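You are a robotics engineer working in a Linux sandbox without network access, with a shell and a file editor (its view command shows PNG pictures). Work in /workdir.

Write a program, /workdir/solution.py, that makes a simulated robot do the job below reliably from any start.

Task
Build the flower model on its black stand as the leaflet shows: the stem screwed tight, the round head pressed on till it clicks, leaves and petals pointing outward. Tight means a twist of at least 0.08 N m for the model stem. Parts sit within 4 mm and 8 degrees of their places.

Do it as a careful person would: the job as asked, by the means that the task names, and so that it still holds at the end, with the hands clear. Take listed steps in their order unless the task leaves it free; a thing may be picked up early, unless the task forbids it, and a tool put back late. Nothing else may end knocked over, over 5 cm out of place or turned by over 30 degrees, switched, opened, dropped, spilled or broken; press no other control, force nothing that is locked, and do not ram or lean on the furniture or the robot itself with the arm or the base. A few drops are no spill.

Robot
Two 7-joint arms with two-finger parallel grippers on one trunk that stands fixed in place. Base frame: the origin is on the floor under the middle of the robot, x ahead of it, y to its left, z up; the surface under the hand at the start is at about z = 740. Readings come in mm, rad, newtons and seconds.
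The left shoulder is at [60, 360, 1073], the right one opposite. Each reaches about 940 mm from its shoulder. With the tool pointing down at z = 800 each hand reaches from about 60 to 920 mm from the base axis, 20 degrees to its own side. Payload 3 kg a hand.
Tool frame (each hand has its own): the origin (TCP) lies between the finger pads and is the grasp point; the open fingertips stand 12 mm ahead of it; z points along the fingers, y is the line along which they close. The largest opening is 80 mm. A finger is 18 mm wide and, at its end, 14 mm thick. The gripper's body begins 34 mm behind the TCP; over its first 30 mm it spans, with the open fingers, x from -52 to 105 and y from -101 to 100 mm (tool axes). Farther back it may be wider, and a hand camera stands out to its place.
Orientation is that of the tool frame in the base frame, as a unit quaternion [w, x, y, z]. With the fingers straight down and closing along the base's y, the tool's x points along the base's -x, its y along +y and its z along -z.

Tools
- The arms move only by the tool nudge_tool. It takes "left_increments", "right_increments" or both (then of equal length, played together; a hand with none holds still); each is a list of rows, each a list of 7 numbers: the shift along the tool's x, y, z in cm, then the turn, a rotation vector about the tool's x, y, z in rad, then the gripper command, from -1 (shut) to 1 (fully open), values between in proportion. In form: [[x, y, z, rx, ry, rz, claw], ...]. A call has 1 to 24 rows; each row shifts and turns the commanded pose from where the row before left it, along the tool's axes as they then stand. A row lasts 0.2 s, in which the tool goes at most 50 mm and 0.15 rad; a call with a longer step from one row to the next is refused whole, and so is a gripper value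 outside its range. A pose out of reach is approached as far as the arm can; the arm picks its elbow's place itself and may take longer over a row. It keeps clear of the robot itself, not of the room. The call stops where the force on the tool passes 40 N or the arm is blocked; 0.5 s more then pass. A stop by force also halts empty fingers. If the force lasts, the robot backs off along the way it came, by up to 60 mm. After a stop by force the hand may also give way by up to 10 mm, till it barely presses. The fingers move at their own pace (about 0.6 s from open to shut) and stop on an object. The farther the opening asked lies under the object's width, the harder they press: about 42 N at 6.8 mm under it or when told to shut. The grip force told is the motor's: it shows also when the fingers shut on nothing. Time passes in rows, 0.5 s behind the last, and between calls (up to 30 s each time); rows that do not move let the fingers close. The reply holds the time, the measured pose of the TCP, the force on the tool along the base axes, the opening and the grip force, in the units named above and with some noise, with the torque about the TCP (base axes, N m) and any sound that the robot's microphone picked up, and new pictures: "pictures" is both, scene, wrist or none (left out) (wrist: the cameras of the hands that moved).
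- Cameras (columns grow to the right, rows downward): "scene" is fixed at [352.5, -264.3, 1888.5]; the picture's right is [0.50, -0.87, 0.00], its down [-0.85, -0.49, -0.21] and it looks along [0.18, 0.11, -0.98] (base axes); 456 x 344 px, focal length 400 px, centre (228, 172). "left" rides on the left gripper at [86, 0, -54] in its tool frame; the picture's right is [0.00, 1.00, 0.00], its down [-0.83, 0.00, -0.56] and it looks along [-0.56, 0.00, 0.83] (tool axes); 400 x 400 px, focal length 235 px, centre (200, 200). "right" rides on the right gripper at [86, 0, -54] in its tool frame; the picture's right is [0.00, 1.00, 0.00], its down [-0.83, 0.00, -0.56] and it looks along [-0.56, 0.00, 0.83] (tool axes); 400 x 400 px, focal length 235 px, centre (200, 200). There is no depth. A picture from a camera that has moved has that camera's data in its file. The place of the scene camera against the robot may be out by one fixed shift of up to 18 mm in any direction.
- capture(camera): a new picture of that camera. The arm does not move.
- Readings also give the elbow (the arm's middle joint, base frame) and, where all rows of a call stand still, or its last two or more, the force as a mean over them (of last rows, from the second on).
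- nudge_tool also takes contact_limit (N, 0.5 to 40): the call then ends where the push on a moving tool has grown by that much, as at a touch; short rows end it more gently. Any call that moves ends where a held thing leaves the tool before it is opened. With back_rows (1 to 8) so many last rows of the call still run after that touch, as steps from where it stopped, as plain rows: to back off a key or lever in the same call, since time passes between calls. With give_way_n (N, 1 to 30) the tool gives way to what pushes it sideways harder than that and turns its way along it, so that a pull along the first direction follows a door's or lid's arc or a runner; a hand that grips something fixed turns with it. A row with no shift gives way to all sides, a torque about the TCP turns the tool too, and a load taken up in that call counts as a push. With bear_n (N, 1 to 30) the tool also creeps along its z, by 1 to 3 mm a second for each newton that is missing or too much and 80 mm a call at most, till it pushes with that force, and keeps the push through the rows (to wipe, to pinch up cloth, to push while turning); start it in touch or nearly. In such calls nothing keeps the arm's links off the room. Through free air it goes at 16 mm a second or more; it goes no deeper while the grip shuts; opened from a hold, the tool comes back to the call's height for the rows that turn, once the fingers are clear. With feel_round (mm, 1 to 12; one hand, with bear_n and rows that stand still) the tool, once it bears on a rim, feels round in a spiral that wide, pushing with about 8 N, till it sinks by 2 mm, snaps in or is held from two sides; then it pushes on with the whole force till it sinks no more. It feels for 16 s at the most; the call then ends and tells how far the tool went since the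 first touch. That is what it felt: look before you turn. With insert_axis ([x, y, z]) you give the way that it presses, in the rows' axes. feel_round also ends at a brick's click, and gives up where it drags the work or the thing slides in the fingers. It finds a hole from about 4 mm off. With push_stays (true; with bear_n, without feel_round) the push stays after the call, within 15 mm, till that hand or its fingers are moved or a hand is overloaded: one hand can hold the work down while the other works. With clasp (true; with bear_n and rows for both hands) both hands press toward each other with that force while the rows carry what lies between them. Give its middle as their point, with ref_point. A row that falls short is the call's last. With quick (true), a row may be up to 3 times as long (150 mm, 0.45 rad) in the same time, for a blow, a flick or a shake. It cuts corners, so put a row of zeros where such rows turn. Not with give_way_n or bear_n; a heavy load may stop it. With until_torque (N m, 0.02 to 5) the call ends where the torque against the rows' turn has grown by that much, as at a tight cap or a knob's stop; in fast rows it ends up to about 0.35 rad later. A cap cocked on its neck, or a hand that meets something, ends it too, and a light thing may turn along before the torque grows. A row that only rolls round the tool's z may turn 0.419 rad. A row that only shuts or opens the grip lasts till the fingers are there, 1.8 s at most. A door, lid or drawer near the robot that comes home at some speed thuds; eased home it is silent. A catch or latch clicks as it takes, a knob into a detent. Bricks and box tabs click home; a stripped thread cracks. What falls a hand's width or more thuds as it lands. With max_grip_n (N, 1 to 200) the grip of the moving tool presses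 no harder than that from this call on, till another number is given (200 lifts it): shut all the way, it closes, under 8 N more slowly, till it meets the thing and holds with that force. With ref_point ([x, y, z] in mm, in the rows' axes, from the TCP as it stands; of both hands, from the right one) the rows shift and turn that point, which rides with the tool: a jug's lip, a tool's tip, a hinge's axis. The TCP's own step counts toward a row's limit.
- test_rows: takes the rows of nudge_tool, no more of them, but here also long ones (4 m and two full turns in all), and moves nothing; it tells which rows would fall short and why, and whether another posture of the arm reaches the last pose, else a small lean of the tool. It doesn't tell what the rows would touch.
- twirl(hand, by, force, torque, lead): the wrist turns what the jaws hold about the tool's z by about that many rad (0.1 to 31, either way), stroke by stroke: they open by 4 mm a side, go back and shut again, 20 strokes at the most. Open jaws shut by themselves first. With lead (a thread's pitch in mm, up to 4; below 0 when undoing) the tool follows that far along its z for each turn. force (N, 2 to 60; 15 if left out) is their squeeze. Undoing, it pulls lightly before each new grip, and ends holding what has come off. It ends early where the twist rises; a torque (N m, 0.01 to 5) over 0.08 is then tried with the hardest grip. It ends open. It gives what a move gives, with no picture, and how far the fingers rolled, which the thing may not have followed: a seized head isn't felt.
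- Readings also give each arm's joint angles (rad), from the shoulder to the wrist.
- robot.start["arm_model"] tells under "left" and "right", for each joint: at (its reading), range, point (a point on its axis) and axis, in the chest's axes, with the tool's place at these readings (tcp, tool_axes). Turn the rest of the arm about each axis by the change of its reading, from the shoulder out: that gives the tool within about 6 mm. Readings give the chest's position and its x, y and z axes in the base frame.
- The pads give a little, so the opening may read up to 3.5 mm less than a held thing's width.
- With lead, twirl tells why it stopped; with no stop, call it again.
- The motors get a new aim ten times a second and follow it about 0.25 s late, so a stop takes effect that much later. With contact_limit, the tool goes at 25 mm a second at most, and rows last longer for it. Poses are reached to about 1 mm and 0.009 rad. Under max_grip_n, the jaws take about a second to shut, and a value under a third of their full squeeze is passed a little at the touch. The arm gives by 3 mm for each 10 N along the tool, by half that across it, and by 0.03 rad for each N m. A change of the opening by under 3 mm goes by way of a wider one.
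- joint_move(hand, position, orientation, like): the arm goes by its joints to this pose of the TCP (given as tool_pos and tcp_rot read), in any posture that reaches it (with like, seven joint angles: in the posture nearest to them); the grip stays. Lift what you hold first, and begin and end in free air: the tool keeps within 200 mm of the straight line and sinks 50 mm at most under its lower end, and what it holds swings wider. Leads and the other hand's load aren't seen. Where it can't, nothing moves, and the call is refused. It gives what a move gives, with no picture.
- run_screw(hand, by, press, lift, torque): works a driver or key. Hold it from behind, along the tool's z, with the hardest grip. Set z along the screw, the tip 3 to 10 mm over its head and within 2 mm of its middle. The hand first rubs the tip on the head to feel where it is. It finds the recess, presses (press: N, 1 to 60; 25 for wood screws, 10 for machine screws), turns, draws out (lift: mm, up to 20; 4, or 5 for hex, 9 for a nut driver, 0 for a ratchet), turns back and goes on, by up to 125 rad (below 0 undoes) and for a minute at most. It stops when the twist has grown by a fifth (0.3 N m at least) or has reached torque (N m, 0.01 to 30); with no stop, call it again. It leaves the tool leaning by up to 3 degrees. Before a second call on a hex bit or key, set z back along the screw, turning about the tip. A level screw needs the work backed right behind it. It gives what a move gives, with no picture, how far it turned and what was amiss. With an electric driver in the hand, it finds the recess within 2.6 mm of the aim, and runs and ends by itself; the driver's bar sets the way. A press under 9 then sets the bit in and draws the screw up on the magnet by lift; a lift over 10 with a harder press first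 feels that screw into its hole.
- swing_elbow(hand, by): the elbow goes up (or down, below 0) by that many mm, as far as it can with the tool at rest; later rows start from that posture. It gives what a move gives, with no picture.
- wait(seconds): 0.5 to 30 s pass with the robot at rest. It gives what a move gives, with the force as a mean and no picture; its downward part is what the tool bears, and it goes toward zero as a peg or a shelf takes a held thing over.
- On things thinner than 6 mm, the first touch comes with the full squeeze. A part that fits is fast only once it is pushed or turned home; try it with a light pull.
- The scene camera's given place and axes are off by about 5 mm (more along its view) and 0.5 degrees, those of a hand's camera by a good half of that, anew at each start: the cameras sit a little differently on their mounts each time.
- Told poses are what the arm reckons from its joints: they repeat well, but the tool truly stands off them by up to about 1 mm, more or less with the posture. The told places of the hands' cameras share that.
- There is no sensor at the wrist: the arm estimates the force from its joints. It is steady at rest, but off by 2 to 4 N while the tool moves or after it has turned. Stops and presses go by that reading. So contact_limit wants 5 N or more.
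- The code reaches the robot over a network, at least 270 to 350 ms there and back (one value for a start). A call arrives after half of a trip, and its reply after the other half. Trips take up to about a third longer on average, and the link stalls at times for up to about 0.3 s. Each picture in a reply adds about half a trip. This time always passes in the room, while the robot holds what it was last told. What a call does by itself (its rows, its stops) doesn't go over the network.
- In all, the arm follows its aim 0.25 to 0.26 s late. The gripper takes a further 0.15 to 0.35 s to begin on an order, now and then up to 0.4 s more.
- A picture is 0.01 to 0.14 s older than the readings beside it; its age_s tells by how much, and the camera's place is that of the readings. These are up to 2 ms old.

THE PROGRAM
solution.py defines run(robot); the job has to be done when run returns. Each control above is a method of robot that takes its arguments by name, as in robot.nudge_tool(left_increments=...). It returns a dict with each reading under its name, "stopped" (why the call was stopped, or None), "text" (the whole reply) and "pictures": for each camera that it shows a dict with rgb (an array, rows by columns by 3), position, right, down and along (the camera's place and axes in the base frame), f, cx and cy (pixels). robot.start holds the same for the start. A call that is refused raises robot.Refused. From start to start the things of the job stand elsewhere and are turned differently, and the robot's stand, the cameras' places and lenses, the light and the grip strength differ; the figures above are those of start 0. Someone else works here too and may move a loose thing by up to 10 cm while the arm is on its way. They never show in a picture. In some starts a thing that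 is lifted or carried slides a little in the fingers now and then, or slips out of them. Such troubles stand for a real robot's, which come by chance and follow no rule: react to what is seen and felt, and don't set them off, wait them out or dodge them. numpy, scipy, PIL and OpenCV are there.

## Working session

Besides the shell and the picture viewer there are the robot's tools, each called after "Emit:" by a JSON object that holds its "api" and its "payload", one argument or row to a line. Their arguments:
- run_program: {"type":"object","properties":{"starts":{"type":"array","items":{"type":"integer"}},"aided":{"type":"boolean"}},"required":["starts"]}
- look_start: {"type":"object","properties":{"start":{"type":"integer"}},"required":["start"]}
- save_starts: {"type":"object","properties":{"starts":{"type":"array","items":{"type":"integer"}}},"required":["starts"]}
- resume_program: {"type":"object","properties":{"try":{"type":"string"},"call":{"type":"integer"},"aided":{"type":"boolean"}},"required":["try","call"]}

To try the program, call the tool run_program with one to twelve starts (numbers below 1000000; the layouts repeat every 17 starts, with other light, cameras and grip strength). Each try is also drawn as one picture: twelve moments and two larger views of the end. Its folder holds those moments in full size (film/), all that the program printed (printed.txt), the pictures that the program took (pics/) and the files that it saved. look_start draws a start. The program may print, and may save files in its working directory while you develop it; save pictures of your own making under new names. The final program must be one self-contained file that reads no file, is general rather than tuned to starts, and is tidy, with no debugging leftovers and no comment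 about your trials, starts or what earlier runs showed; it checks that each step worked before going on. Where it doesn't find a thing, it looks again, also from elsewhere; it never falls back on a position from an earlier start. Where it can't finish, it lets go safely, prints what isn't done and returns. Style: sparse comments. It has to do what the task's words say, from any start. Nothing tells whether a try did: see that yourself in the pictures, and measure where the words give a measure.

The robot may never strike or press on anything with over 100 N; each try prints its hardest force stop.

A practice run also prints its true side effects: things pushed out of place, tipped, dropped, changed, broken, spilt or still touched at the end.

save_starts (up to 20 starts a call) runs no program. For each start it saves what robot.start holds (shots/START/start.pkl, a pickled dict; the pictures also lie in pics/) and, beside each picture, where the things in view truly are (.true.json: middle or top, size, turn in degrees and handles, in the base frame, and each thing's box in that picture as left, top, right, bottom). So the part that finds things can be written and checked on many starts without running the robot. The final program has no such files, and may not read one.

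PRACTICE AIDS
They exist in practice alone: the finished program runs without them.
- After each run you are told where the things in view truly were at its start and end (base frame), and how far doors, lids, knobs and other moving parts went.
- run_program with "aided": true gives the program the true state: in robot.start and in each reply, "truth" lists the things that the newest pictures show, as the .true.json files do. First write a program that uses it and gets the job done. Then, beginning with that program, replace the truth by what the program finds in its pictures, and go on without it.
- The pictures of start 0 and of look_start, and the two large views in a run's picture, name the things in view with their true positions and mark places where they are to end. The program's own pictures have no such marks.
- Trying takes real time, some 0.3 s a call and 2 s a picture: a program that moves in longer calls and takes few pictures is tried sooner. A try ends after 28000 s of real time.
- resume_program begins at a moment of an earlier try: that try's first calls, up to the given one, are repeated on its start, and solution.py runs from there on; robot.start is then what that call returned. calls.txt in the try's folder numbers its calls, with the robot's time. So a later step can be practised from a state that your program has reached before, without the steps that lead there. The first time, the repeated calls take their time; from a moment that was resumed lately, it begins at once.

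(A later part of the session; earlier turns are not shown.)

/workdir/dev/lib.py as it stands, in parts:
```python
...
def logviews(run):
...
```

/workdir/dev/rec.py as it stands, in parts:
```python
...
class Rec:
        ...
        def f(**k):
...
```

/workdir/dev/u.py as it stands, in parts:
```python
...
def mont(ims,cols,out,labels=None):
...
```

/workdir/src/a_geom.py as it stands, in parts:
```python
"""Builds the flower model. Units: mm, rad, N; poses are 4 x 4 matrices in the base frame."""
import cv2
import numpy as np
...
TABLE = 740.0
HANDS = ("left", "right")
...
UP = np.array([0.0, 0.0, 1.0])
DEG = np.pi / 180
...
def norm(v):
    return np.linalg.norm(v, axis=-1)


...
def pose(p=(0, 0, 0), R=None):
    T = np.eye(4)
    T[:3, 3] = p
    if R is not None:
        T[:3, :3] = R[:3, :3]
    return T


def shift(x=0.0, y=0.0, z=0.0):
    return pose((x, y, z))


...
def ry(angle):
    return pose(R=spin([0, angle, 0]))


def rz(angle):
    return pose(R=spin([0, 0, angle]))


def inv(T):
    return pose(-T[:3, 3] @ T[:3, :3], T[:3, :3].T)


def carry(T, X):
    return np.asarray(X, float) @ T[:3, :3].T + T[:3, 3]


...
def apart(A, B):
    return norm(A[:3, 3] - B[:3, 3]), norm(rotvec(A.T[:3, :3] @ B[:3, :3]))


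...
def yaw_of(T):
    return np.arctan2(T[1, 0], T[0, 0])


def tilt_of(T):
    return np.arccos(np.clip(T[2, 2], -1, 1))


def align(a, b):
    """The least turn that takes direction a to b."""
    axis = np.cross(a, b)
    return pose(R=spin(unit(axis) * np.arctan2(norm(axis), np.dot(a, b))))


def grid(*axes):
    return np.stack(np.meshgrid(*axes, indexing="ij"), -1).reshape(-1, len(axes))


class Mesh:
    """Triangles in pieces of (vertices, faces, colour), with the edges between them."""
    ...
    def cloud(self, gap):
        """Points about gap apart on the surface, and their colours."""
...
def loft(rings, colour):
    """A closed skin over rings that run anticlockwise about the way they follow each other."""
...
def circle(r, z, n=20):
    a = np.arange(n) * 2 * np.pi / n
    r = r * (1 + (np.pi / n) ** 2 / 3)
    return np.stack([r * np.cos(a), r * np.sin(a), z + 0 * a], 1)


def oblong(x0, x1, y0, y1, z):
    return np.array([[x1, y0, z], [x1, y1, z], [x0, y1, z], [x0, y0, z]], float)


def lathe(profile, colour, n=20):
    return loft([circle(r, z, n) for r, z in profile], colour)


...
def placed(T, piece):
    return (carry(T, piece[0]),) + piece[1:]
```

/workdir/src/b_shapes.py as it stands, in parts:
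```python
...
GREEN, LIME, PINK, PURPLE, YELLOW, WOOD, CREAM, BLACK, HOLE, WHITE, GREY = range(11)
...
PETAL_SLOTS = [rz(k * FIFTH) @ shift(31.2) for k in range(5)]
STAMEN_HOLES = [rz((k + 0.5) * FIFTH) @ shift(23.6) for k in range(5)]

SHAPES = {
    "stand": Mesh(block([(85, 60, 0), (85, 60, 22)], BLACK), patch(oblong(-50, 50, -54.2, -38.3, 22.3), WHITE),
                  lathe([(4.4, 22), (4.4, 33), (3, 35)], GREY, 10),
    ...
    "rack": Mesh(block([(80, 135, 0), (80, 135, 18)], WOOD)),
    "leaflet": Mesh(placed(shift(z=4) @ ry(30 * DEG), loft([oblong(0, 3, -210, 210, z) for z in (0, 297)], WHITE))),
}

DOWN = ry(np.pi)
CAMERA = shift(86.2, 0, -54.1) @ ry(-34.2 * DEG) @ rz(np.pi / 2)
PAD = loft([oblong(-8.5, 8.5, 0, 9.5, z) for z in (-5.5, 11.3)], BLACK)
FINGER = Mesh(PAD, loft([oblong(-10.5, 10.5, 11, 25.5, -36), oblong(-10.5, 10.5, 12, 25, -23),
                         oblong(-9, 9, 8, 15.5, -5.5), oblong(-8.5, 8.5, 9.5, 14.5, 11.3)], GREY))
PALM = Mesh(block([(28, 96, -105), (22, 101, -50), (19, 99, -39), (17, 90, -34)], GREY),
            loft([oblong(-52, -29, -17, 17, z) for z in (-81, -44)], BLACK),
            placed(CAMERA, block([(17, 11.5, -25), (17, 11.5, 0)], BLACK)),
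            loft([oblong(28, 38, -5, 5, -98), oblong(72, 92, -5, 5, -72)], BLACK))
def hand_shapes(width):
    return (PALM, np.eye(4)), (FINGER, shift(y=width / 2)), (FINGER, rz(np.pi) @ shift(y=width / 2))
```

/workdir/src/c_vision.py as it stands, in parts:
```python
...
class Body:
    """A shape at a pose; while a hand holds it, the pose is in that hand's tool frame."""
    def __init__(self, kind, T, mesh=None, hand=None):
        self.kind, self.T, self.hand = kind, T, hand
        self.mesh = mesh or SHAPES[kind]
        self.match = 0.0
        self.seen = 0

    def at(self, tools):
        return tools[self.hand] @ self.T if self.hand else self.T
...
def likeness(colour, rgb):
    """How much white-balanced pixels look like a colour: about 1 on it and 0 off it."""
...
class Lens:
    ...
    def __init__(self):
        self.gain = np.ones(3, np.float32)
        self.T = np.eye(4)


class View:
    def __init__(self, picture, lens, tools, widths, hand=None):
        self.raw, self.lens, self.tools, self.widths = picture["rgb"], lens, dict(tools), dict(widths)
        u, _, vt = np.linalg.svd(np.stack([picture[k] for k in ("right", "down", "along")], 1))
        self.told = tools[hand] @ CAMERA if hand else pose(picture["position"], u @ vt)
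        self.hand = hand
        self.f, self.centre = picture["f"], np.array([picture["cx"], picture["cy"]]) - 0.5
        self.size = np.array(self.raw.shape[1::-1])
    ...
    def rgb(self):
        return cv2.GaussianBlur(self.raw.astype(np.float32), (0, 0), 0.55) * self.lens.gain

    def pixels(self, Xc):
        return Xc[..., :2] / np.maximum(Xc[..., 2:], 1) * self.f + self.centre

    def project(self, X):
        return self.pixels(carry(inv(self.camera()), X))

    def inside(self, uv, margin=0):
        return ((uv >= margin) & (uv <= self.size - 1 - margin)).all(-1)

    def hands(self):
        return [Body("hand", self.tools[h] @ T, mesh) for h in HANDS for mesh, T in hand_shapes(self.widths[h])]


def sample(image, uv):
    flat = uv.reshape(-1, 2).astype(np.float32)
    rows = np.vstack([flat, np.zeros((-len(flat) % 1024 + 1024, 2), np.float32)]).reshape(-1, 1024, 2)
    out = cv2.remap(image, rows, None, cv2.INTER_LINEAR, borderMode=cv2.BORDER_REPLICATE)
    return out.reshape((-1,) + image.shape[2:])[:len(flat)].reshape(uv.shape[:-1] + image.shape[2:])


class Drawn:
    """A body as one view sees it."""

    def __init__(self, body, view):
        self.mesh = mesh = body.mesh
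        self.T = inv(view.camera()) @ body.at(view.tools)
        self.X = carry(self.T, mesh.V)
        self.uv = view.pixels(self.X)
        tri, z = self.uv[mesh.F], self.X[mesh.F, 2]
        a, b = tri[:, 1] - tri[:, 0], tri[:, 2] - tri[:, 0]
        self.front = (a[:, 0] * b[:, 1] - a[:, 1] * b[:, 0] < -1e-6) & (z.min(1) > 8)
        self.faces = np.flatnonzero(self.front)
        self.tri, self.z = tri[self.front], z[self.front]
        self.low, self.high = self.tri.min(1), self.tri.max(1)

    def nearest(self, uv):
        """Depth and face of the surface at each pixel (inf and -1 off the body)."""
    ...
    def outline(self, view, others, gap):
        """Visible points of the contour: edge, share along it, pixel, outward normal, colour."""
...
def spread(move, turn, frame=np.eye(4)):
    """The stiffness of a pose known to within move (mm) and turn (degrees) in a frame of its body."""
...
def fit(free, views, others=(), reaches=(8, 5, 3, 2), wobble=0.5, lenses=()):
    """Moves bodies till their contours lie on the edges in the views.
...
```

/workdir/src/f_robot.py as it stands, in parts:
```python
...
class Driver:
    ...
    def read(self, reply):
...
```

View /workdir/tmp/a.png

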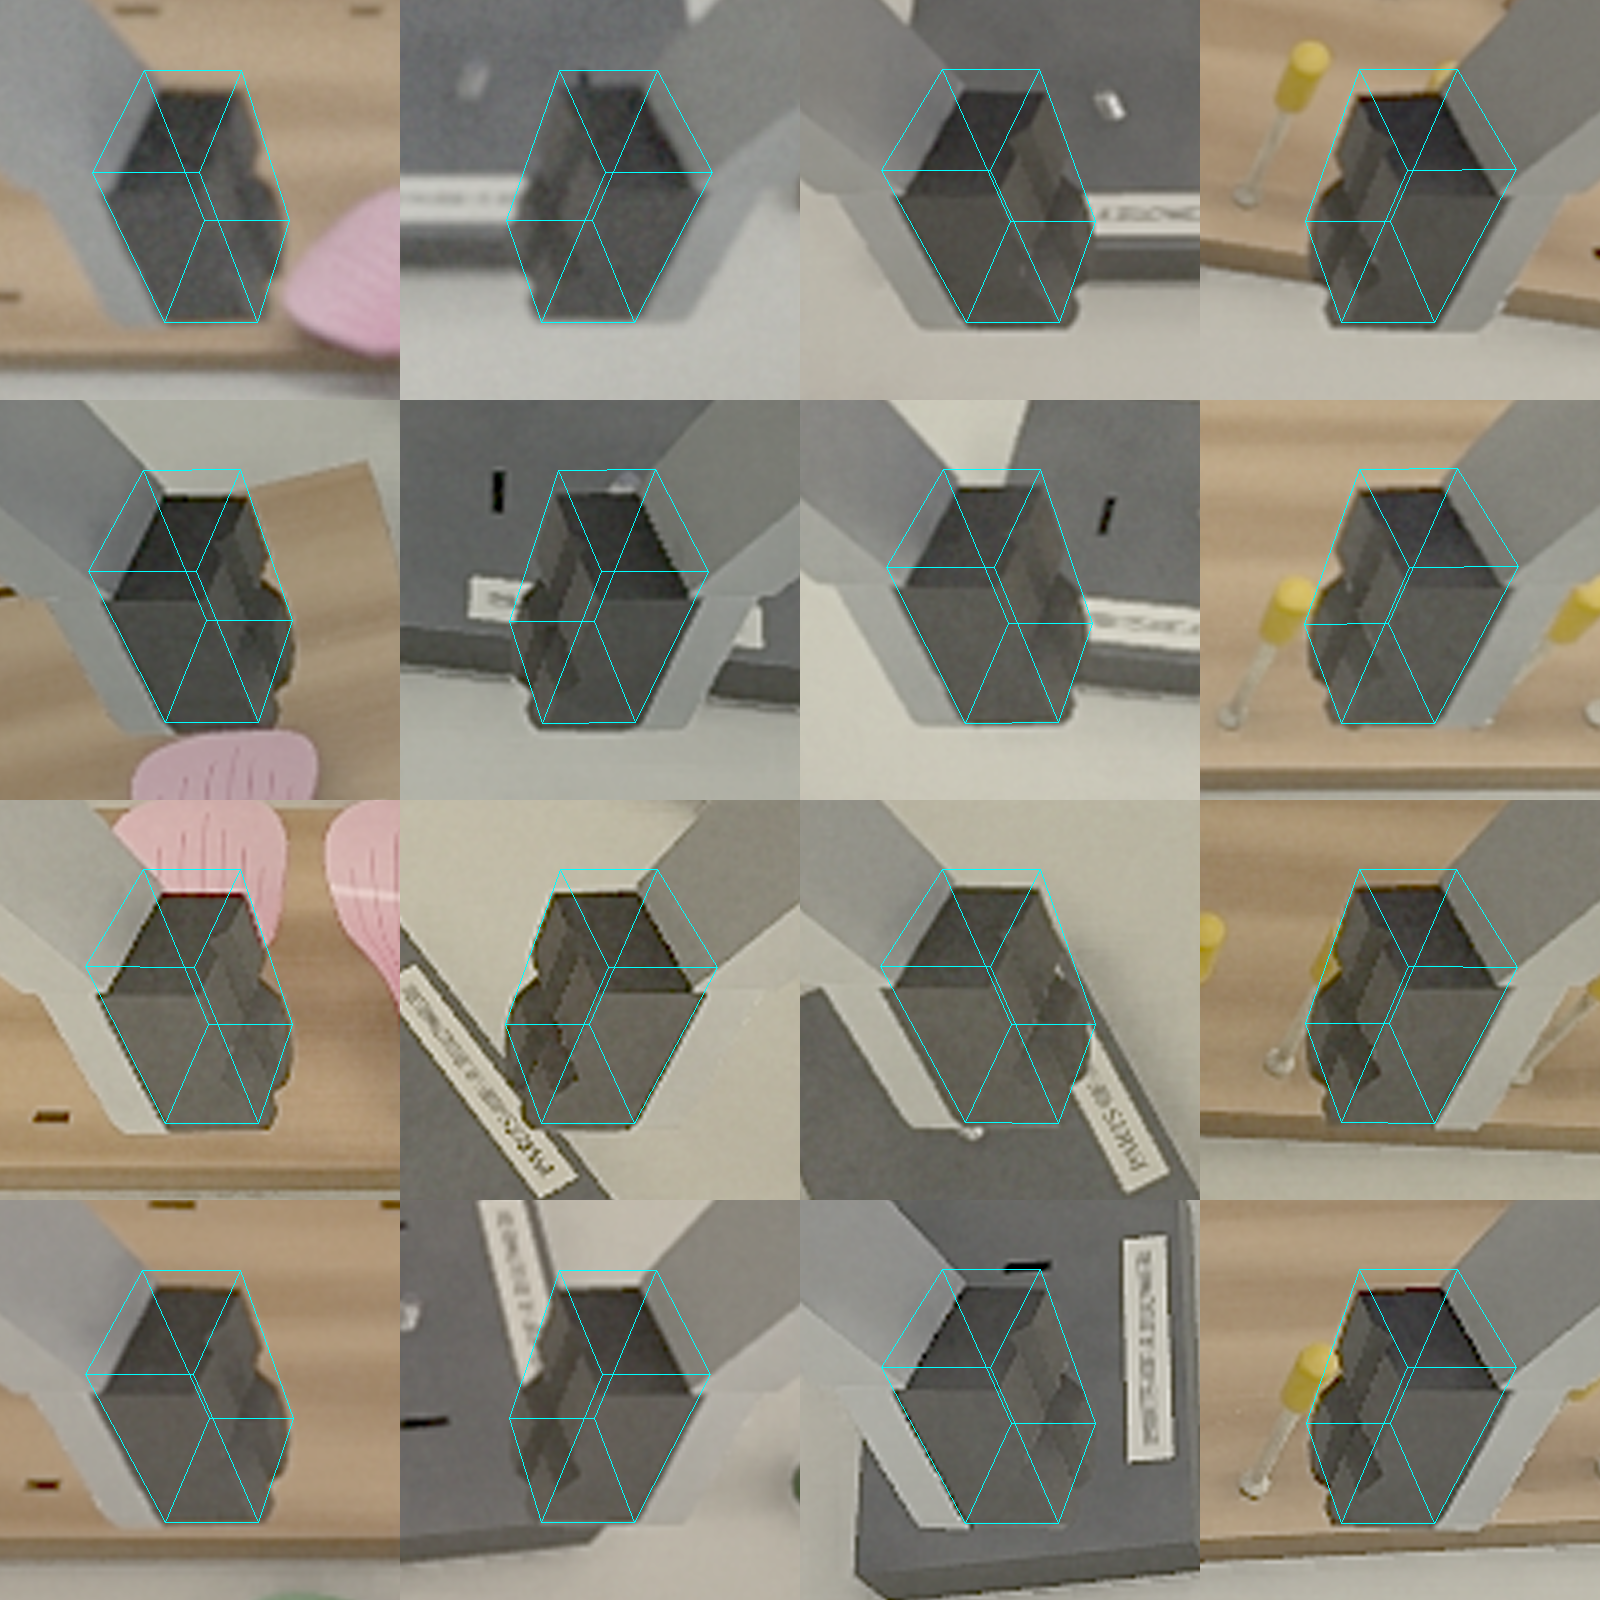

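```bash
cd /workdir && cat > tmp/a.py <<'E'
import sys; sys.path.insert(0,'dev')
from lib import *
from scipy.optimize import minimize
cal=pickle.load(open('tmp/cal.pkl','rb')); ims=[]
for s in (0,3,14,15):
    L,V,lens=logviews(f'005_start{s}')
    for h in HANDS: lens[h].T=cal[s,h]
    vs=[V[0],V[4]]
    G=grid([0.],np.arange(320,-320,-1.),np.arange(320,-40,-1.))
    def warp(p,st=1):
        T=pose((p[0],-110,740))@rz(p[1]*DEG)@shift(z=4)@ry(p[2]*DEG); X=carry(T,G.reshape(640,360,3)[::st,::st].transpose(1,0,2)); o=[]
        for v in vs:
            uv=v.project(X); o.append((sample(v.rgb(),uv),v.inside(uv)&((uv[...,1]<262)|(abs(uv[...,0]-200)<80))))
        return o
    def cost(p):
        (a,m),(b,n)=warp(p,2); hp=lambda a:cv2.GaussianBlur(np.log(a[...,1]+5),(0,0),1)-cv2.GaussianBlur(np.log(a[...,1]+5),(0,0),8); k=cv2.erode((m&n).astype(np.uint8),np.ones((9,9)))>0; k[-25:]=0
        return -np.corrcoef(hp(a)[k],hp(b)[k])[0,1]
    x=min(range(800,1000,6),key=lambda x:cost([x,0,30])); r=minimize(cost,[x,0,30],method='Nelder-Mead',options=dict(initial_simplex=np.array([x,0,30])+np.vstack([np.zeros(3),2*np.eye(3)]),xatol=.1,fatol=1e-3)); print(s,r.x,r.fun)
    (a,m),(b,n)=warp(r.x); ims.append(np.clip(np.where(n[...,None],b,np.where(m[...,None],a,0))*1.5,0,255).astype(np.uint8))
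mont(ims,2,'tmp/a.png')
E
python3 tmp/a.py
```

```text
0 [800.   0.  30.] nan
3 [800.   0.  30.] nan
14 [800.   0.  30.] nan
15 [800.   0.  30.] nan
numpy/lib/_function_base_impl.py:571: RuntimeWarning: Mean of empty slice.
  avg = a.mean(axis, **keepdims_kw)
numpy/_core/_methods.py:136: RuntimeWarning: invalid value encountered in divide
  ret = um.true_divide(
numpy/lib/_function_base_impl.py:3057: RuntimeWarning: Degrees of freedom <= 0 for slice
  c = cov(x, y, rowvar, dtype=dtype)
numpy/lib/_function_base_impl.py:2914: RuntimeWarning: divide by zero encountered in divide
  c *= np.true_divide(1, fact)
numpy/lib/_function_base_impl.py:2914: RuntimeWarning: invalid value encountered in multiply
  c *= np.true_divide(1, fact)
```

View /workdir/tmp/a.png

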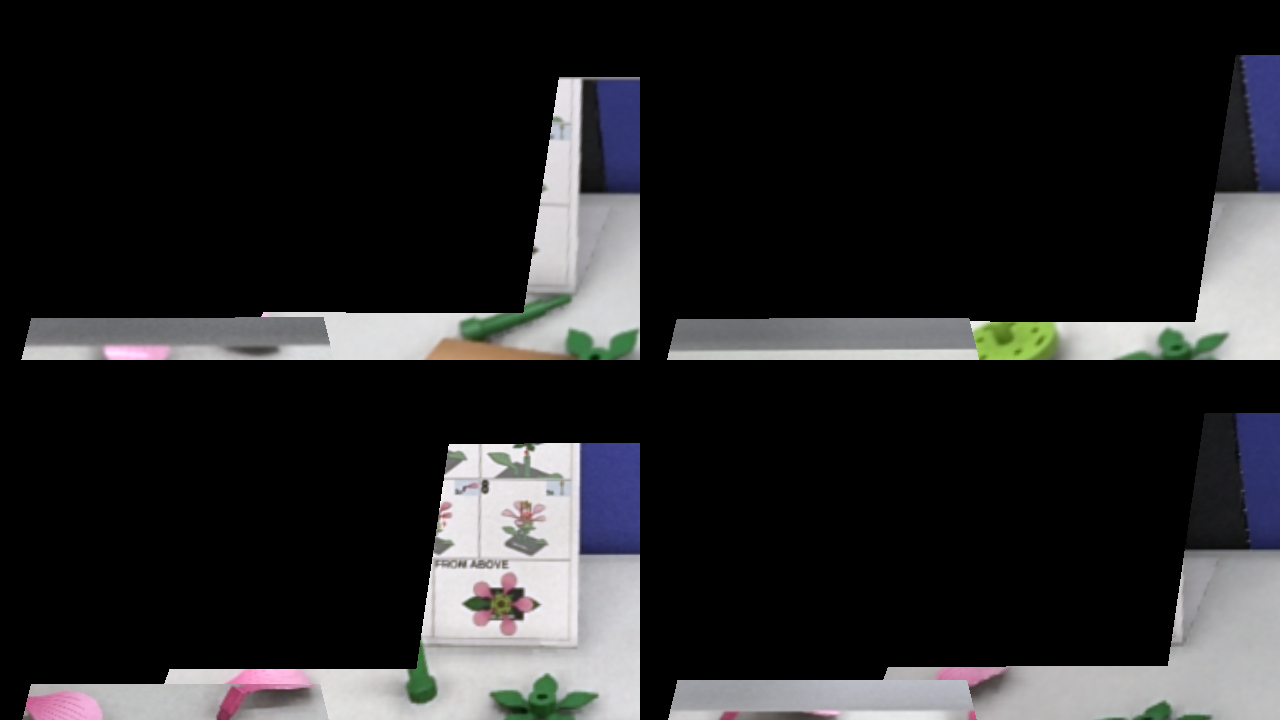

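```bash
cd /workdir && sed -i 's/vs=\[V\[0\],V\[4\]\]/vs=[V[2],V[6]]/' tmp/a.py && python3 tmp/a.py 2>&1 | grep -v nix
```

```text
  avg = a.mean(axis, **keepdims_kw)
  ret = um.true_divide(
  c = cov(x, y, rowvar, dtype=dtype)
  c *= np.true_divide(1, fact)
  c *= np.true_divide(1, fact)
0 [896.   0.  30.] -1.0
3 [842.08   0.62  31.87] -0.9661361085937918
14 [861.23  -1.5   27.79] -0.9765944866077908
15 [860.42   0.04  28.86] -0.9459303565382566
```

View /workdir/tmp/a.png

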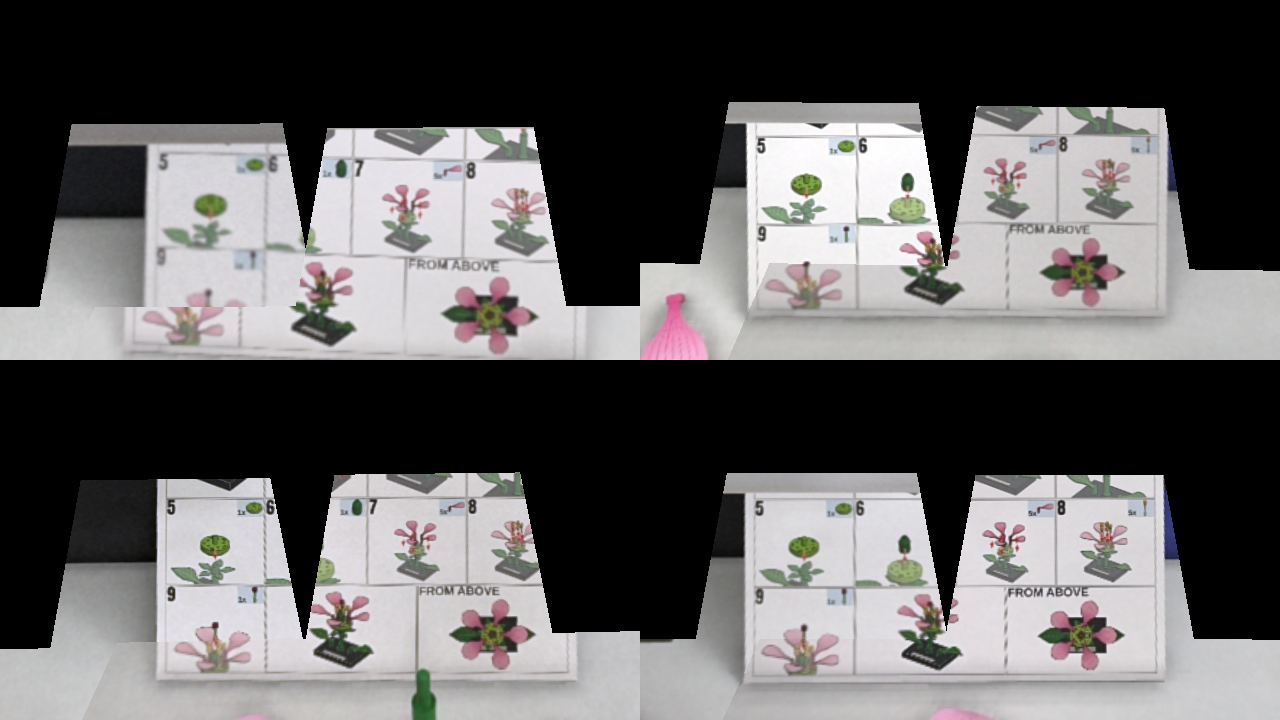

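```bash
cd /workdir && python3 - <<'E'
import re
p='src/b_shapes.py'; s=open(p).read()
s=s.replace('''    "leaflet": Mesh(placed(shift(z=4) @ ry(30 * DEG), loft([oblong(0, 3, -210, 210, z) for z in (0, 297)], WHITE))),
}
''','''    "leaflet": Mesh(*[placed(PAGE, loft([oblong(0, 3, y, y + 140, z) for z in (0, 99, 198, 297)], WHITE))
                      for y in (-210, -70, 70)]),
}
ROUND = ("stem", "pod", "stamen", "stigma")
''')
s=s.replace('''
SHAPES = {''','''PAGE = shift(z=4) @ ry(30 * DEG)
PRINTED_FLOWERS = carry(PAGE, [(0, 155, 25), (0, 33, 72), (0, -130, 45), (0, -50, 145), (0, -149, 147)])

SHAPES = {''')
s=s.replace("for z in (-5.5, 11.3)], BLACK)","for z in (-4.5, 11.5)], BLACK)").replace("oblong(-8.5, 8.5, 0, 9.5, z)","oblong(-8.5, 8.5, -0.4, 9.5, z)")
s=s.replace('''(17, 90, -34)], GREY),
''','''(17, 90, -34)], GREY),
            lathe([(45, -260), (45, -105)], GREY, 8),
''')
open(p,'w').write(s)
p='src/c_vision.py'; s=open(p).read()
s=s.replace('''for mesh, T in hand_shapes(self.widths[h])]
''','''for mesh, T in hand_shapes(self.widths[h])]

    def ground(self, uv, z):
        """Where a pixel's ray meets a height."""
        T = self.camera()
        ray = T[:3, :3] @ np.r_[(uv - self.centre) / self.f, 1]
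        return T[:3, 3] + ray * (z - T[2, 3]) / min(ray[2], -1e-3)

    def cover(self, bodies, grow=3):
        mask = np.zeros(self.raw.shape[:2], np.uint8)
        for body in bodies:
            for corners in np.int32(Drawn(body, self).tri * 4):
                cv2.fillConvexPoly(mask, corners, 1, shift=2)
        return (cv2.dilate if grow > 0 else cv2.erode)(mask, disc(abs(grow))) > 0

    def mask(self, *colours):
        for colour in set(colours) - set(self.masks):
            rgb = self.rgb()
            self.masks[colour] = (likeness(colour, rgb) > 0.5) & (np.ptp(cv2.blur(rgb, (3, 3)), axis=2) > 9)
        return np.any([self.masks[colour] for colour in colours], 0)


def disc(radius):
    return cv2.getStructuringElement(cv2.MORPH_ELLIPSE, (2 * radius + 1,) * 2)
''')
s=s.replace('''        self.T = np.eye(4)

    def camera''','''        self.T = np.eye(4)
        self.masks = {}

    def camera''')
s=s.replace('''        self.T = np.eye(4)


class View''','''        self.T = np.eye(4)

    def balance(self, views):
        """Sets the gains so that the table comes out mid grey."""
        log = np.log(np.vstack([v.raw[10:260:4, ::4].reshape(-1, 3) for v in views]) + 1.0)
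        table = (norm(log[:, ::2] - log[:, 1:2]) < 0.4) & (log[:, 1] > np.percentile(log[:, 1], 35))
        self.gain = np.float32(130 / np.exp(np.median(log[table], 0)))


class View''')
s=s.replace('''        self.seen = 0
''','''        self.seen = 0
        self.tally = {}
''')
open(p,'w').write(s)
E
cat > src/d_find.py <<'E'
# ---------------------------------------------------------------- finding things

HUES = {(GREEN,): ("leaf", "sepal", "stem", "pod"), (PINK,): ("petal",), (LIME,): ("head",),
        (YELLOW,): ("stamen",), (PURPLE, LIME): ("stigma",)}
FLAT = spread([8, 8, 0.2], [0.05, 0.05, 8])
BENCH = np.array([(200, -780), (1100, 620)])


def find_slabs(views, kinds, others=()):
    """Finds the stand or the boards on a map of the table that is pieced together from the views."""
    cell, dark = 4, "stand" in kinds
    xs, ys = [np.arange(low, high, cell) for low, high in BENCH.T]
    X = grid(xs, ys, [TABLE + 19]).reshape(len(xs), len(ys), 3)
    total, count = 0, 1e-3
    for view in views:
        rgb = view.rgb()
        vote = np.clip((82 - rgb.max(2)) / 20, -1, 1) if dark else 2 * likeness(WOOD, rgb) - 1
        shown = ~view.cover(view.hands() + list(others), 6) & ~view.mask(GREEN, LIME, PINK, YELLOW)
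        uv = view.project(X)
        weight = sample(np.float32(shown), uv) * view.inside(uv)
        total, count = total + weight * sample(vote, uv), count + weight
    chart, found = np.float32(total / count), []
    for kind in kinds:
        half, best = SHAPES[kind].V.max(0)[:2], (-np.inf, None)
        n = int(norm(half) / cell) + 7
        P = grid(np.arange(-n, n + 1), np.arange(-n, n + 1), [0]).reshape(2 * n + 1, -1, 3) * cell
        for yaw in np.arange(0, 360 if dark else 180, 4) * DEG:
            local = carry(rz(-yaw), P)[..., :2]
            out = (abs(local) - half).max(2)
            zones = [(out < 0, 1), ((out > 3) & (out < 20), -1), ((abs(local - [0, -46]) < [50, 8]).all(2), -0.2 * dark)]
            score = cv2.matchTemplate(chart, np.float32(sum(w * z / z.sum() for z, w in zones)), cv2.TM_CCORR)
            i, j = np.unravel_index(score.argmax(), score.shape)
            if score[i, j] > best[0]:
                best = score[i, j], pose((xs[i + n], ys[j + n], TABLE)) @ rz(yaw)
        if best[0] > 0.8:
            found.append(Body(kind, best[1]))
            fit({found[-1]: FLAT}, views, others, (12, 8, 5, 3, 2), wobble=1.5)
            chart[(abs(carry(inv(found[-1].T), X)[..., :2]) < half).all(2)] = -1
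    return found


def find_leaflet(views):
    """The leaflet is known by the five small flowers printed on it."""
    charts = []
    for view in views:
        pink = np.uint8(view.mask(PINK) & ~view.cover(view.hands(), 8))
        large = cv2.dilate(cv2.erode(pink, disc(10)), disc(30))
        charts.append(np.sqrt(cv2.GaussianBlur(np.float32(pink > large), (0, 0), 11)))
    best = np.array([880.0, -100, 0])
    for step, n in (((10, 10, 0.07), (20, 36, 4)), ((2, 2, 0.01), (6, 6, 8))):
        tries = best + grid(*[np.arange(-k, k + 1) * s for s, k in zip(step, n)])
        flat = np.exp(1j * tries[:, 2:]) * (PRINTED_FLOWERS[:, :2] @ [1, 1j]) + tries[:, :2] @ [[1], [1j]]
        X = np.stack([flat.real, flat.imag, 0 * flat.real + PRINTED_FLOWERS[:, 2] + TABLE], -1)
        pink = sum(sample(chart, uv) * view.inside(uv) for view, chart in zip(views, charts) for uv in [view.project(X)])
        score = np.sqrt(pink).mean(1)
        best = tries[score.argmax()]
    return [Body("leaflet", pose((*best[:2], TABLE)) @ rz(best[2]))] if score.max() > 0.4 else []


def find_wall(views):
    """The wall runs a little beyond the table's left edge, where the picture turns darker."""
    ys = np.arange(440.0, BENCH[1, 1])
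    X = grid(np.arange(380, 900, 5), ys, [TABLE]).reshape(-1, len(ys), 3)
    total, count = 0, 20
    for view in views:
        uv = view.project(X)
        light = np.log(sample(view.rgb(), uv).max(2) + 4)
        shown = view.inside(uv) & (sample(np.float32(view.cover(view.hands(), 6)), uv) == 0)
        shown = shown[:, :-6] & shown[:, 6:]
        total = total + (np.clip(light[:, :-6] - light[:, 6:], 0, 0.2) * shown).sum(0)
        count = count + shown.sum(0)
    drop = total / count
    return ys[3 + np.argmax(drop > 0.85 * drop.max())] + 22


@lru_cache(None)
def rests(kind):
    """The ways a part can stand or lie on a level surface at height 0."""
    mesh = SHAPES[kind]
    weight, hull, downs = mesh.cloud(2)[0].mean(0), ConvexHull(mesh.V), [-UP]
    for plane in sorted(hull.equations, key=lambda e: -(e[:3] @ weight + e[3])):
        down = plane[:3]
        foot = weight - down * (down @ weight + plane[3])
        if kind not in ("leaf", "petal"):
            down = np.array([np.hypot(*down[:2]), 0, down[2]])
        if (hull.equations @ np.r_[foot, 1]).max() < 0.6 and max(down @ d for d in downs) < np.cos(22 * DEG):
            downs.append(down)
    turns = [align(down + [1e-6, 0, 0], -UP) @ pose(-mesh.middle) for down in downs]
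    return [shift(z=-carry(T, mesh.V)[:, 2].min()) @ T for T in turns]


def guesses(view, chart, box, hues, kinds, floor):
    """Resting poses whose silhouettes best cover a blob; chart is 1 on the colour and -1 off it."""
    spot = view.ground(box[:2] + box[2:] / 2, floor + 15)
    scale = carry(inv(view.camera()), spot)[2] / view.f / (2.2 if kinds[0] not in ROUND else 1.5)
    corner, size = box[:2] - 45 / scale, np.int32(box[2:] * scale) + 90
    piece = cv2.warpAffine(chart, np.c_[np.eye(2), -corner] * scale, size.tolist(), borderValue=-0.15)
    found = []
    for kind in kinds:
        X, colours = SHAPES[kind].cloud(2)
        X = X[np.isin(colours, hues)]
        for rest in rests(kind):
            upright = abs(rest[2, 2]) > 0.99 and kind not in ("leaf", "petal")
            for yaw in np.arange(0, 72 if upright else 360, 12) * DEG:
                T = pose((*spot[:2], floor)) @ rz(yaw) @ rest
                middle = carry(T, X.mean(0))
                T = pose(view.ground(box[:2] + box[2:] / 2, middle[2]) - middle) @ T
                uv = view.project(carry(T, X))
                cells = np.int32((uv - uv.min(0)) * scale + 1.5)
                if (cells.max(0) + 2 > size).any():
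                    continue
                shape = np.zeros(cells.max(0)[::-1] + 2, np.float32)
                shape[cells[:, 1], cells[:, 0]] = 1
                _, score, _, at = cv2.minMaxLoc(cv2.matchTemplate(piece, shape, cv2.TM_CCORR))
                if score > 0.15 * shape.sum():
                    middle = carry(T, X.mean(0))
                    moved = view.project(middle) + corner + np.add(at, 1) / scale - uv.min(0)
                    found.append((score, Body(kind, pose(view.ground(moved, middle[2]) - middle) @ T)))
    picks = []
    for score, body in sorted(found, key=lambda f: -f[0]):
        if len(picks) < 5 and score > 0.6 * max(f[0] for f in found) and not any(alike(body, b) for b in picks):
            picks.append(body)
    return picks


def alike(a, b):
    if a.kind != b.kind:
        return False
    return (apart(a.T, b.T)[1] if a.kind in ("leaf", "petal") else tilt_of(inv(a.T) @ b.T)) < 26 * DEG


def coloured(body, view, others=()):
    """Of the points of a body that a view should show: how many have its colour, and how many there are."""
    hues = next(hues for hues, kinds in HUES.items() if body.kind in kinds)
    X, colours = body.mesh.cloud(3)
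    Xc = carry(inv(view.camera()) @ body.at(view.tools), X[np.isin(colours, hues)])
    uv = view.pixels(Xc)
    shown = view.inside(uv) & (Xc[:, 2] > 20)
    for other in others:
        if other is not body and shown.any():
            shown &= Drawn(other, view).nearest(uv)[0] > Xc[:, 2] - 2
    return sample(np.float32(view.mask(*hues)), uv[shown]).sum() / len(uv), shown.mean()


def dial(head, views):
    """Turns the head about its axis till its slots and holes lie on the dark spots."""
    spots = np.vstack([carry(T, [(0, y, 0) for y in (-5, 0, 5)]) for T in PETAL_SLOTS] + [T[:3, 3] for T in STAMEN_HOLES])
    turns = [head.T @ rz(a) for a in np.arange(-36, 36, 2) * DEG]
    light = 0
    for view in views:
        uv = view.project(np.array([carry(head.at(view.tools) @ inv(head.T) @ T, spots) for T in turns]))
        rgb = sample(view.rgb(), uv)
        light = light + np.where(rgb[..., 1] > 1.3 * rgb[..., 2], rgb[..., 1], np.median(rgb[..., 1])).sum(1)
    head.T = turns[np.argmin(light)]


def settle(body, first, views, others):
    """Refines a guess from one view against all the views that show it."""
    about = pose(body.mesh.middle) @ pose(R=body.T[:3, :3].T)
    fit({body: spread([8, 8, 0.7], 3 if body.kind == "stamen" else 12, about)}, [first], others, (6, 4, 3), 0)
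    if body.match < 0.3:
        return
    ray = body.middle() - first.camera()[:3, 3]
    views = [v for v in views if v is first or v.inside(v.project(body.middle()))]
    tries = [Body(body.kind, pose(ray / ray[2] * dz) @ body.T) for dz in (0, 5, -5, 10, -10, 16, -16, 22, -22, 30)]
    fill = np.array([[coloured(b, v)[0] for v in views] for b in tries])
    best = np.argmax(fill.sum(1) - 0.015 * np.arange(len(tries)))
    body.T = tries[best].T
    views = [v for v, share in zip(views, fill[best]) if v is first or share > 0.3]
    fit({body: spread([6, 6, 3], 10, about)}, views, others, (6, 4, 3))
    if body.kind == "head":
        dial(body, views)
    fit({body: spread(2, 5, about)}, views, others, (3, 2))


def floor_at(X, slabs):
    heights = [b.mesh.V[4, 2] for b in slabs if (abs(carry(inv(b.T), X)[:2]) < b.mesh.V.max(0)[:2]).all()]
    return TABLE + max(heights, default=0)


def find_parts(views, known):
    """Explains the coloured blobs that the known bodies leave unexplained."""
    hidden = {view: view.cover(view.hands() + [b for b in known if b.kind not in SLABS], 4) for view in views}
    slabs, found = [b for b in known if b.kind in SLABS], []
    for hues, kinds in HUES.items():
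        blobs = []
        for view in views:
            mask = cv2.morphologyEx(np.uint8(view.mask(*hues)), cv2.MORPH_CLOSE, disc(1)) & ~hidden[view]
            rim = cv2.dilate(np.uint8(hidden[view]), disc(2), borderValue=1) > 0
            n, labels, stats, middles = cv2.connectedComponentsWithStats(mask)
            for i in range(1, n):
                spot = view.ground(middles[i], TABLE + 20)
                depth = carry(inv(view.camera()), spot)[2]
                if stats[i, 4] * (depth / view.f) ** 2 > 90 and (BENCH[0] < spot[:2]).all() and (spot[:2] < BENCH[1]).all():
                    blob = labels == i
                    if cv2.erode(np.uint8(blob), disc(2)).any():
                        blobs.append((depth + 5 * (blob & rim).sum(), view, mask, blob, stats[i, :4], spot))
        for _, view, mask, blob, box, spot in sorted(blobs, key=lambda b: b[0]):
            while (blob & ~hidden[view]).sum() > 0.12 * blob.sum():
                chart = np.float32(np.where(hidden[view] | (mask > blob), -0.15, np.where(blob, 1, -1)))
                tries = guesses(view, chart, box, hues, kinds, floor_at(spot, slabs))
                for body in tries:
                    settle(body, view, views, [b for b in known + found if norm(b.middle() - spot) < 260])
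                    if body.match > 0.88:
                        break
                best = max(tries, key=lambda b: b.seen * b.match ** 3, default=None)
                if not best or best.match < 0.6 or not (view.cover([best], 1) & blob & ~hidden[view]).any():
                    break
                found.append(best)
                for other in views:
                    hidden[other] |= other.cover([best])
    return found


E
sed -i 's/^import cv2/from functools import lru_cache\n\nimport cv2/' src/a_geom.py
sed -i 's/^ROUND = .*/&\nSLABS = ("stand", "board", "rack")/' src/b_shapes.py
cat >> dev/lib.py <<'E'
NAMES={'model stand':'stand','model leaf':'leaf','sepal ring':'sepal','seed pod':'pod','model petal':'petal','model stamen':'stamen','model stigma':'stigma','model stem':'stem','flower head':'head'}
def desc(b): return '%s(%.0f,%.0f,%.0f y%.0f t%.0f m%.2f/%d)'%(b.kind,*b.middle(),yaw_of(b.T)/DEG,tilt_of(b.T)/DEG,b.match,len(b.tally))
def drawall(v,B,k=1.0):
    im=cv2.resize(np.clip(v.rgb()*1.3,0,255).astype(np.uint8),None,fx=k,fy=k,interpolation=cv2.INTER_CUBIC)
    H=[Drawn(b,v) for b in v.hands()]
    for b in B:
        for q in Drawn(b,v).outline(v,H,3)[2]: cv2.circle(im,tuple((((q+.5)*k-.5)*16).astype(int).tolist()),10,(0,255,255),-1,cv2.LINE_AA,4)
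    return im[::-1,::-1]
E
cat > tmp/a.py <<'E'
import sys; sys.path.insert(0,'dev')
from lib import *
import time
cal=pickle.load(open('tmp/cal.pkl','rb')); ims=[]
for s in (0,3,14,15):
    L,V,lens=logviews(f'005_start{s}'); vs=V[:10]; t=time.time()
    B=find_leaflet(vs); t1=time.time(); B+=find_slabs(vs,['stand'],B); t2=time.time()
    for h in HANDS: lens[h].T=cal[s,h]
    for v in V: v.T=np.eye(4)
    B+=find_slabs(vs,['board','rack'],B[:1]); t3=time.time(); w=find_wall(vs)
    B+=find_parts(vs,B); print(s,'wall',w,np.diff([t,t1,t2,t3,time.time()]),B[0].T[:2,3]); print(' '.join(map(desc,B)))
    ims+=[drawall(V[i],B) for i in (2,5,6,9)]
mont(ims,4,'tmp/a.png')
E
python3 tmp/a.py
```

```text
0 wall 540.0 [0.41 0.83 0.42 5.36] [ 854. -142.]
leaflet(929,-150,872 y-6 t0 m0.00/0) stand(612,-91,757 y-90 t0 m0.94/8) board(646,-367,749 y169 t0 m0.87/8) rack(590,210,749 y0 t0 m0.91/6) pod(612,-491,774 y17 t1 m0.93/3) sepal(725,-397,765 y36 t1 m0.93/5) leaf(734,379,740 y-98 t27 m0.83/3) leaf(564,341,750 y-78 t18 m0.85/3) stem(801,-309,750 y-148 t94 m0.94/4) petal(387,91,740 y80 t37 m0.96/3) petal(452,-40,741 y-129 t37 m0.98/3) petal(774,-14,741 y-92 t37 m0.83/5) petal(771,67,742 y177 t37 m0.95/6) petal(516,96,750 y53 t27 m0.94/3) head(516,-589,764 y86 t0 m0.95/2) stamen(583,-288,786 y50 t0 m0.79/4) stamen(591,-245,786 y67 t0 m0.77/4) stamen(577,-412,769 y-148 t95 m0.70/1) stamen(573,-372,782 y52 t6 m0.89/2) stamen(575,-331,786 y19 t1 m0.85/4) stigma(685,-565,745 y158 t86 m0.93/3)
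3 wall 537.0 [0.41 0.84 0.43 5.14] [ 852. -106.]
leaflet(928,-108,872 y-1 t0 m0.00/0) stand(610,-136,757 y-97 t0 m0.96/8) board(605,-391,749 y-0 t0 m0.97/7) rack(516,242,749 y16 t0 m0.95/5) pod(663,-561,756 y38 t1 m0.91/3) leaf(680,70,740 y-84 t28 m0.95/5) sepal(751,-341,748 y30 t12 m0.91/6) leaf(741,334,739 y-178 t28 m0.94/3) stem(557,-554,789 y22 t0 m0.98/2) petal(622,395,739 y-126 t38 m0.96/2) petal(436,-126,740 y46 t38 m0.98/3) petal(440,18,740 y-175 t37 m0.94/4) petal(818,165,741 y-164 t37 m0.97/3) petal(463,164,748 y5 t28 m0.99/3) head(744,-195,766 y53 t1 m0.95/5) stamen(529,-280,786 y-3 t0 m0.78/4) stamen(529,-457,785 y53 t0 m0.81/3) stamen(531,-412,785 y53 t3 m0.88/3) stamen(529,-325,785 y51 t0 m0.73/3) stamen(529,-369,785 y25 t1 m0.81/2) stigma(456,-244,746 y-15 t86 m0.90/5)
14 wall 537.0 [0.39 0.81 0.45 4.96] [ 868. -150.]
leaflet(943,-156,872 y-5 t0 m0.00/0) stand(519,-48,758 y30 t0 m0.97/7) board(576,210,749 y0 t0 m0.59/6) rack(607,-408,749 y178 t0 m0.51/7) leaf(330,23,740 y121 t27 m0.98/4) pod(477,-274,758 y72 t1 m0.99/4) leaf(710,358,740 y-93 t27 m0.95/3) sepal(764,-335,751 y-1 t11 m0.86/6) stem(787,-215,792 y24 t0 m0.98/3) petal(735,154,740 y-108 t37 m0.93/5) petal(522,334,742 y-132 t43 m0.94/2) petal(773,-50,741 y-53 t37 m0.98/6) petal(575,105,777 y0 t5 m0.97/2) petal(576,175,776 y0 t5 m1.00/3) head(641,-519,777 y168 t179 m0.96/3) stamen(545,-472,785 y39 t1 m0.87/2) stamen(547,-428,786 y47 t1 m0.93/3) stamen(549,-384,786 y34 t1 m0.88/2) stamen(553,-296,785 y-4 t1 m0.90/3) stamen(553,-341,781 y57 t1 m0.78/2) stigma(687,-209,746 y-15 t86 m0.95/5)
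15 wall 537.0 [0.4  0.83 0.47 4.42] [ 862. -106.]
leaflet(938,-108,872 y-1 t0 m0.00/0) stand(592,-57,757 y6 t0 m0.96/7) board(605,210,749 y0 t0 m0.58/6) rack(601,-393,749 y3 t0 m0.60/7) leaf(595,410,738 y137 t27 m0.96/3) pod(688,-466,773 y21 t0 m0.95/3) sepal(729,-323,757 y4 t20 m0.89/6) leaf(455,158,738 y-67 t28 m0.96/3) stem(539,-219,792 y31 t0 m0.98/5) petal(391,-110,740 y72 t37 m0.99/3) petal(749,67,742 y-76 t38 m0.96/4) petal(754,348,740 y107 t36 m0.93/2) petal(776,-120,740 y-16 t38 m0.97/4) petal(774,210,741 y27 t37 m0.97/3) head(533,-600,764 y-34 t0 m0.98/2) stamen(538,-286,784 y59 t0 m0.88/3) stamen(548,-416,782 y41 t5 m0.92/2) stamen(547,-462,784 y48 t2 m0.82/3) stamen(540,-330,784 y67 t0 m0.87/2) stamen(542,-374,785 y39 t1 m0.95/2) stigma(378,-436,745 y-36 t86 m0.93/3)
```

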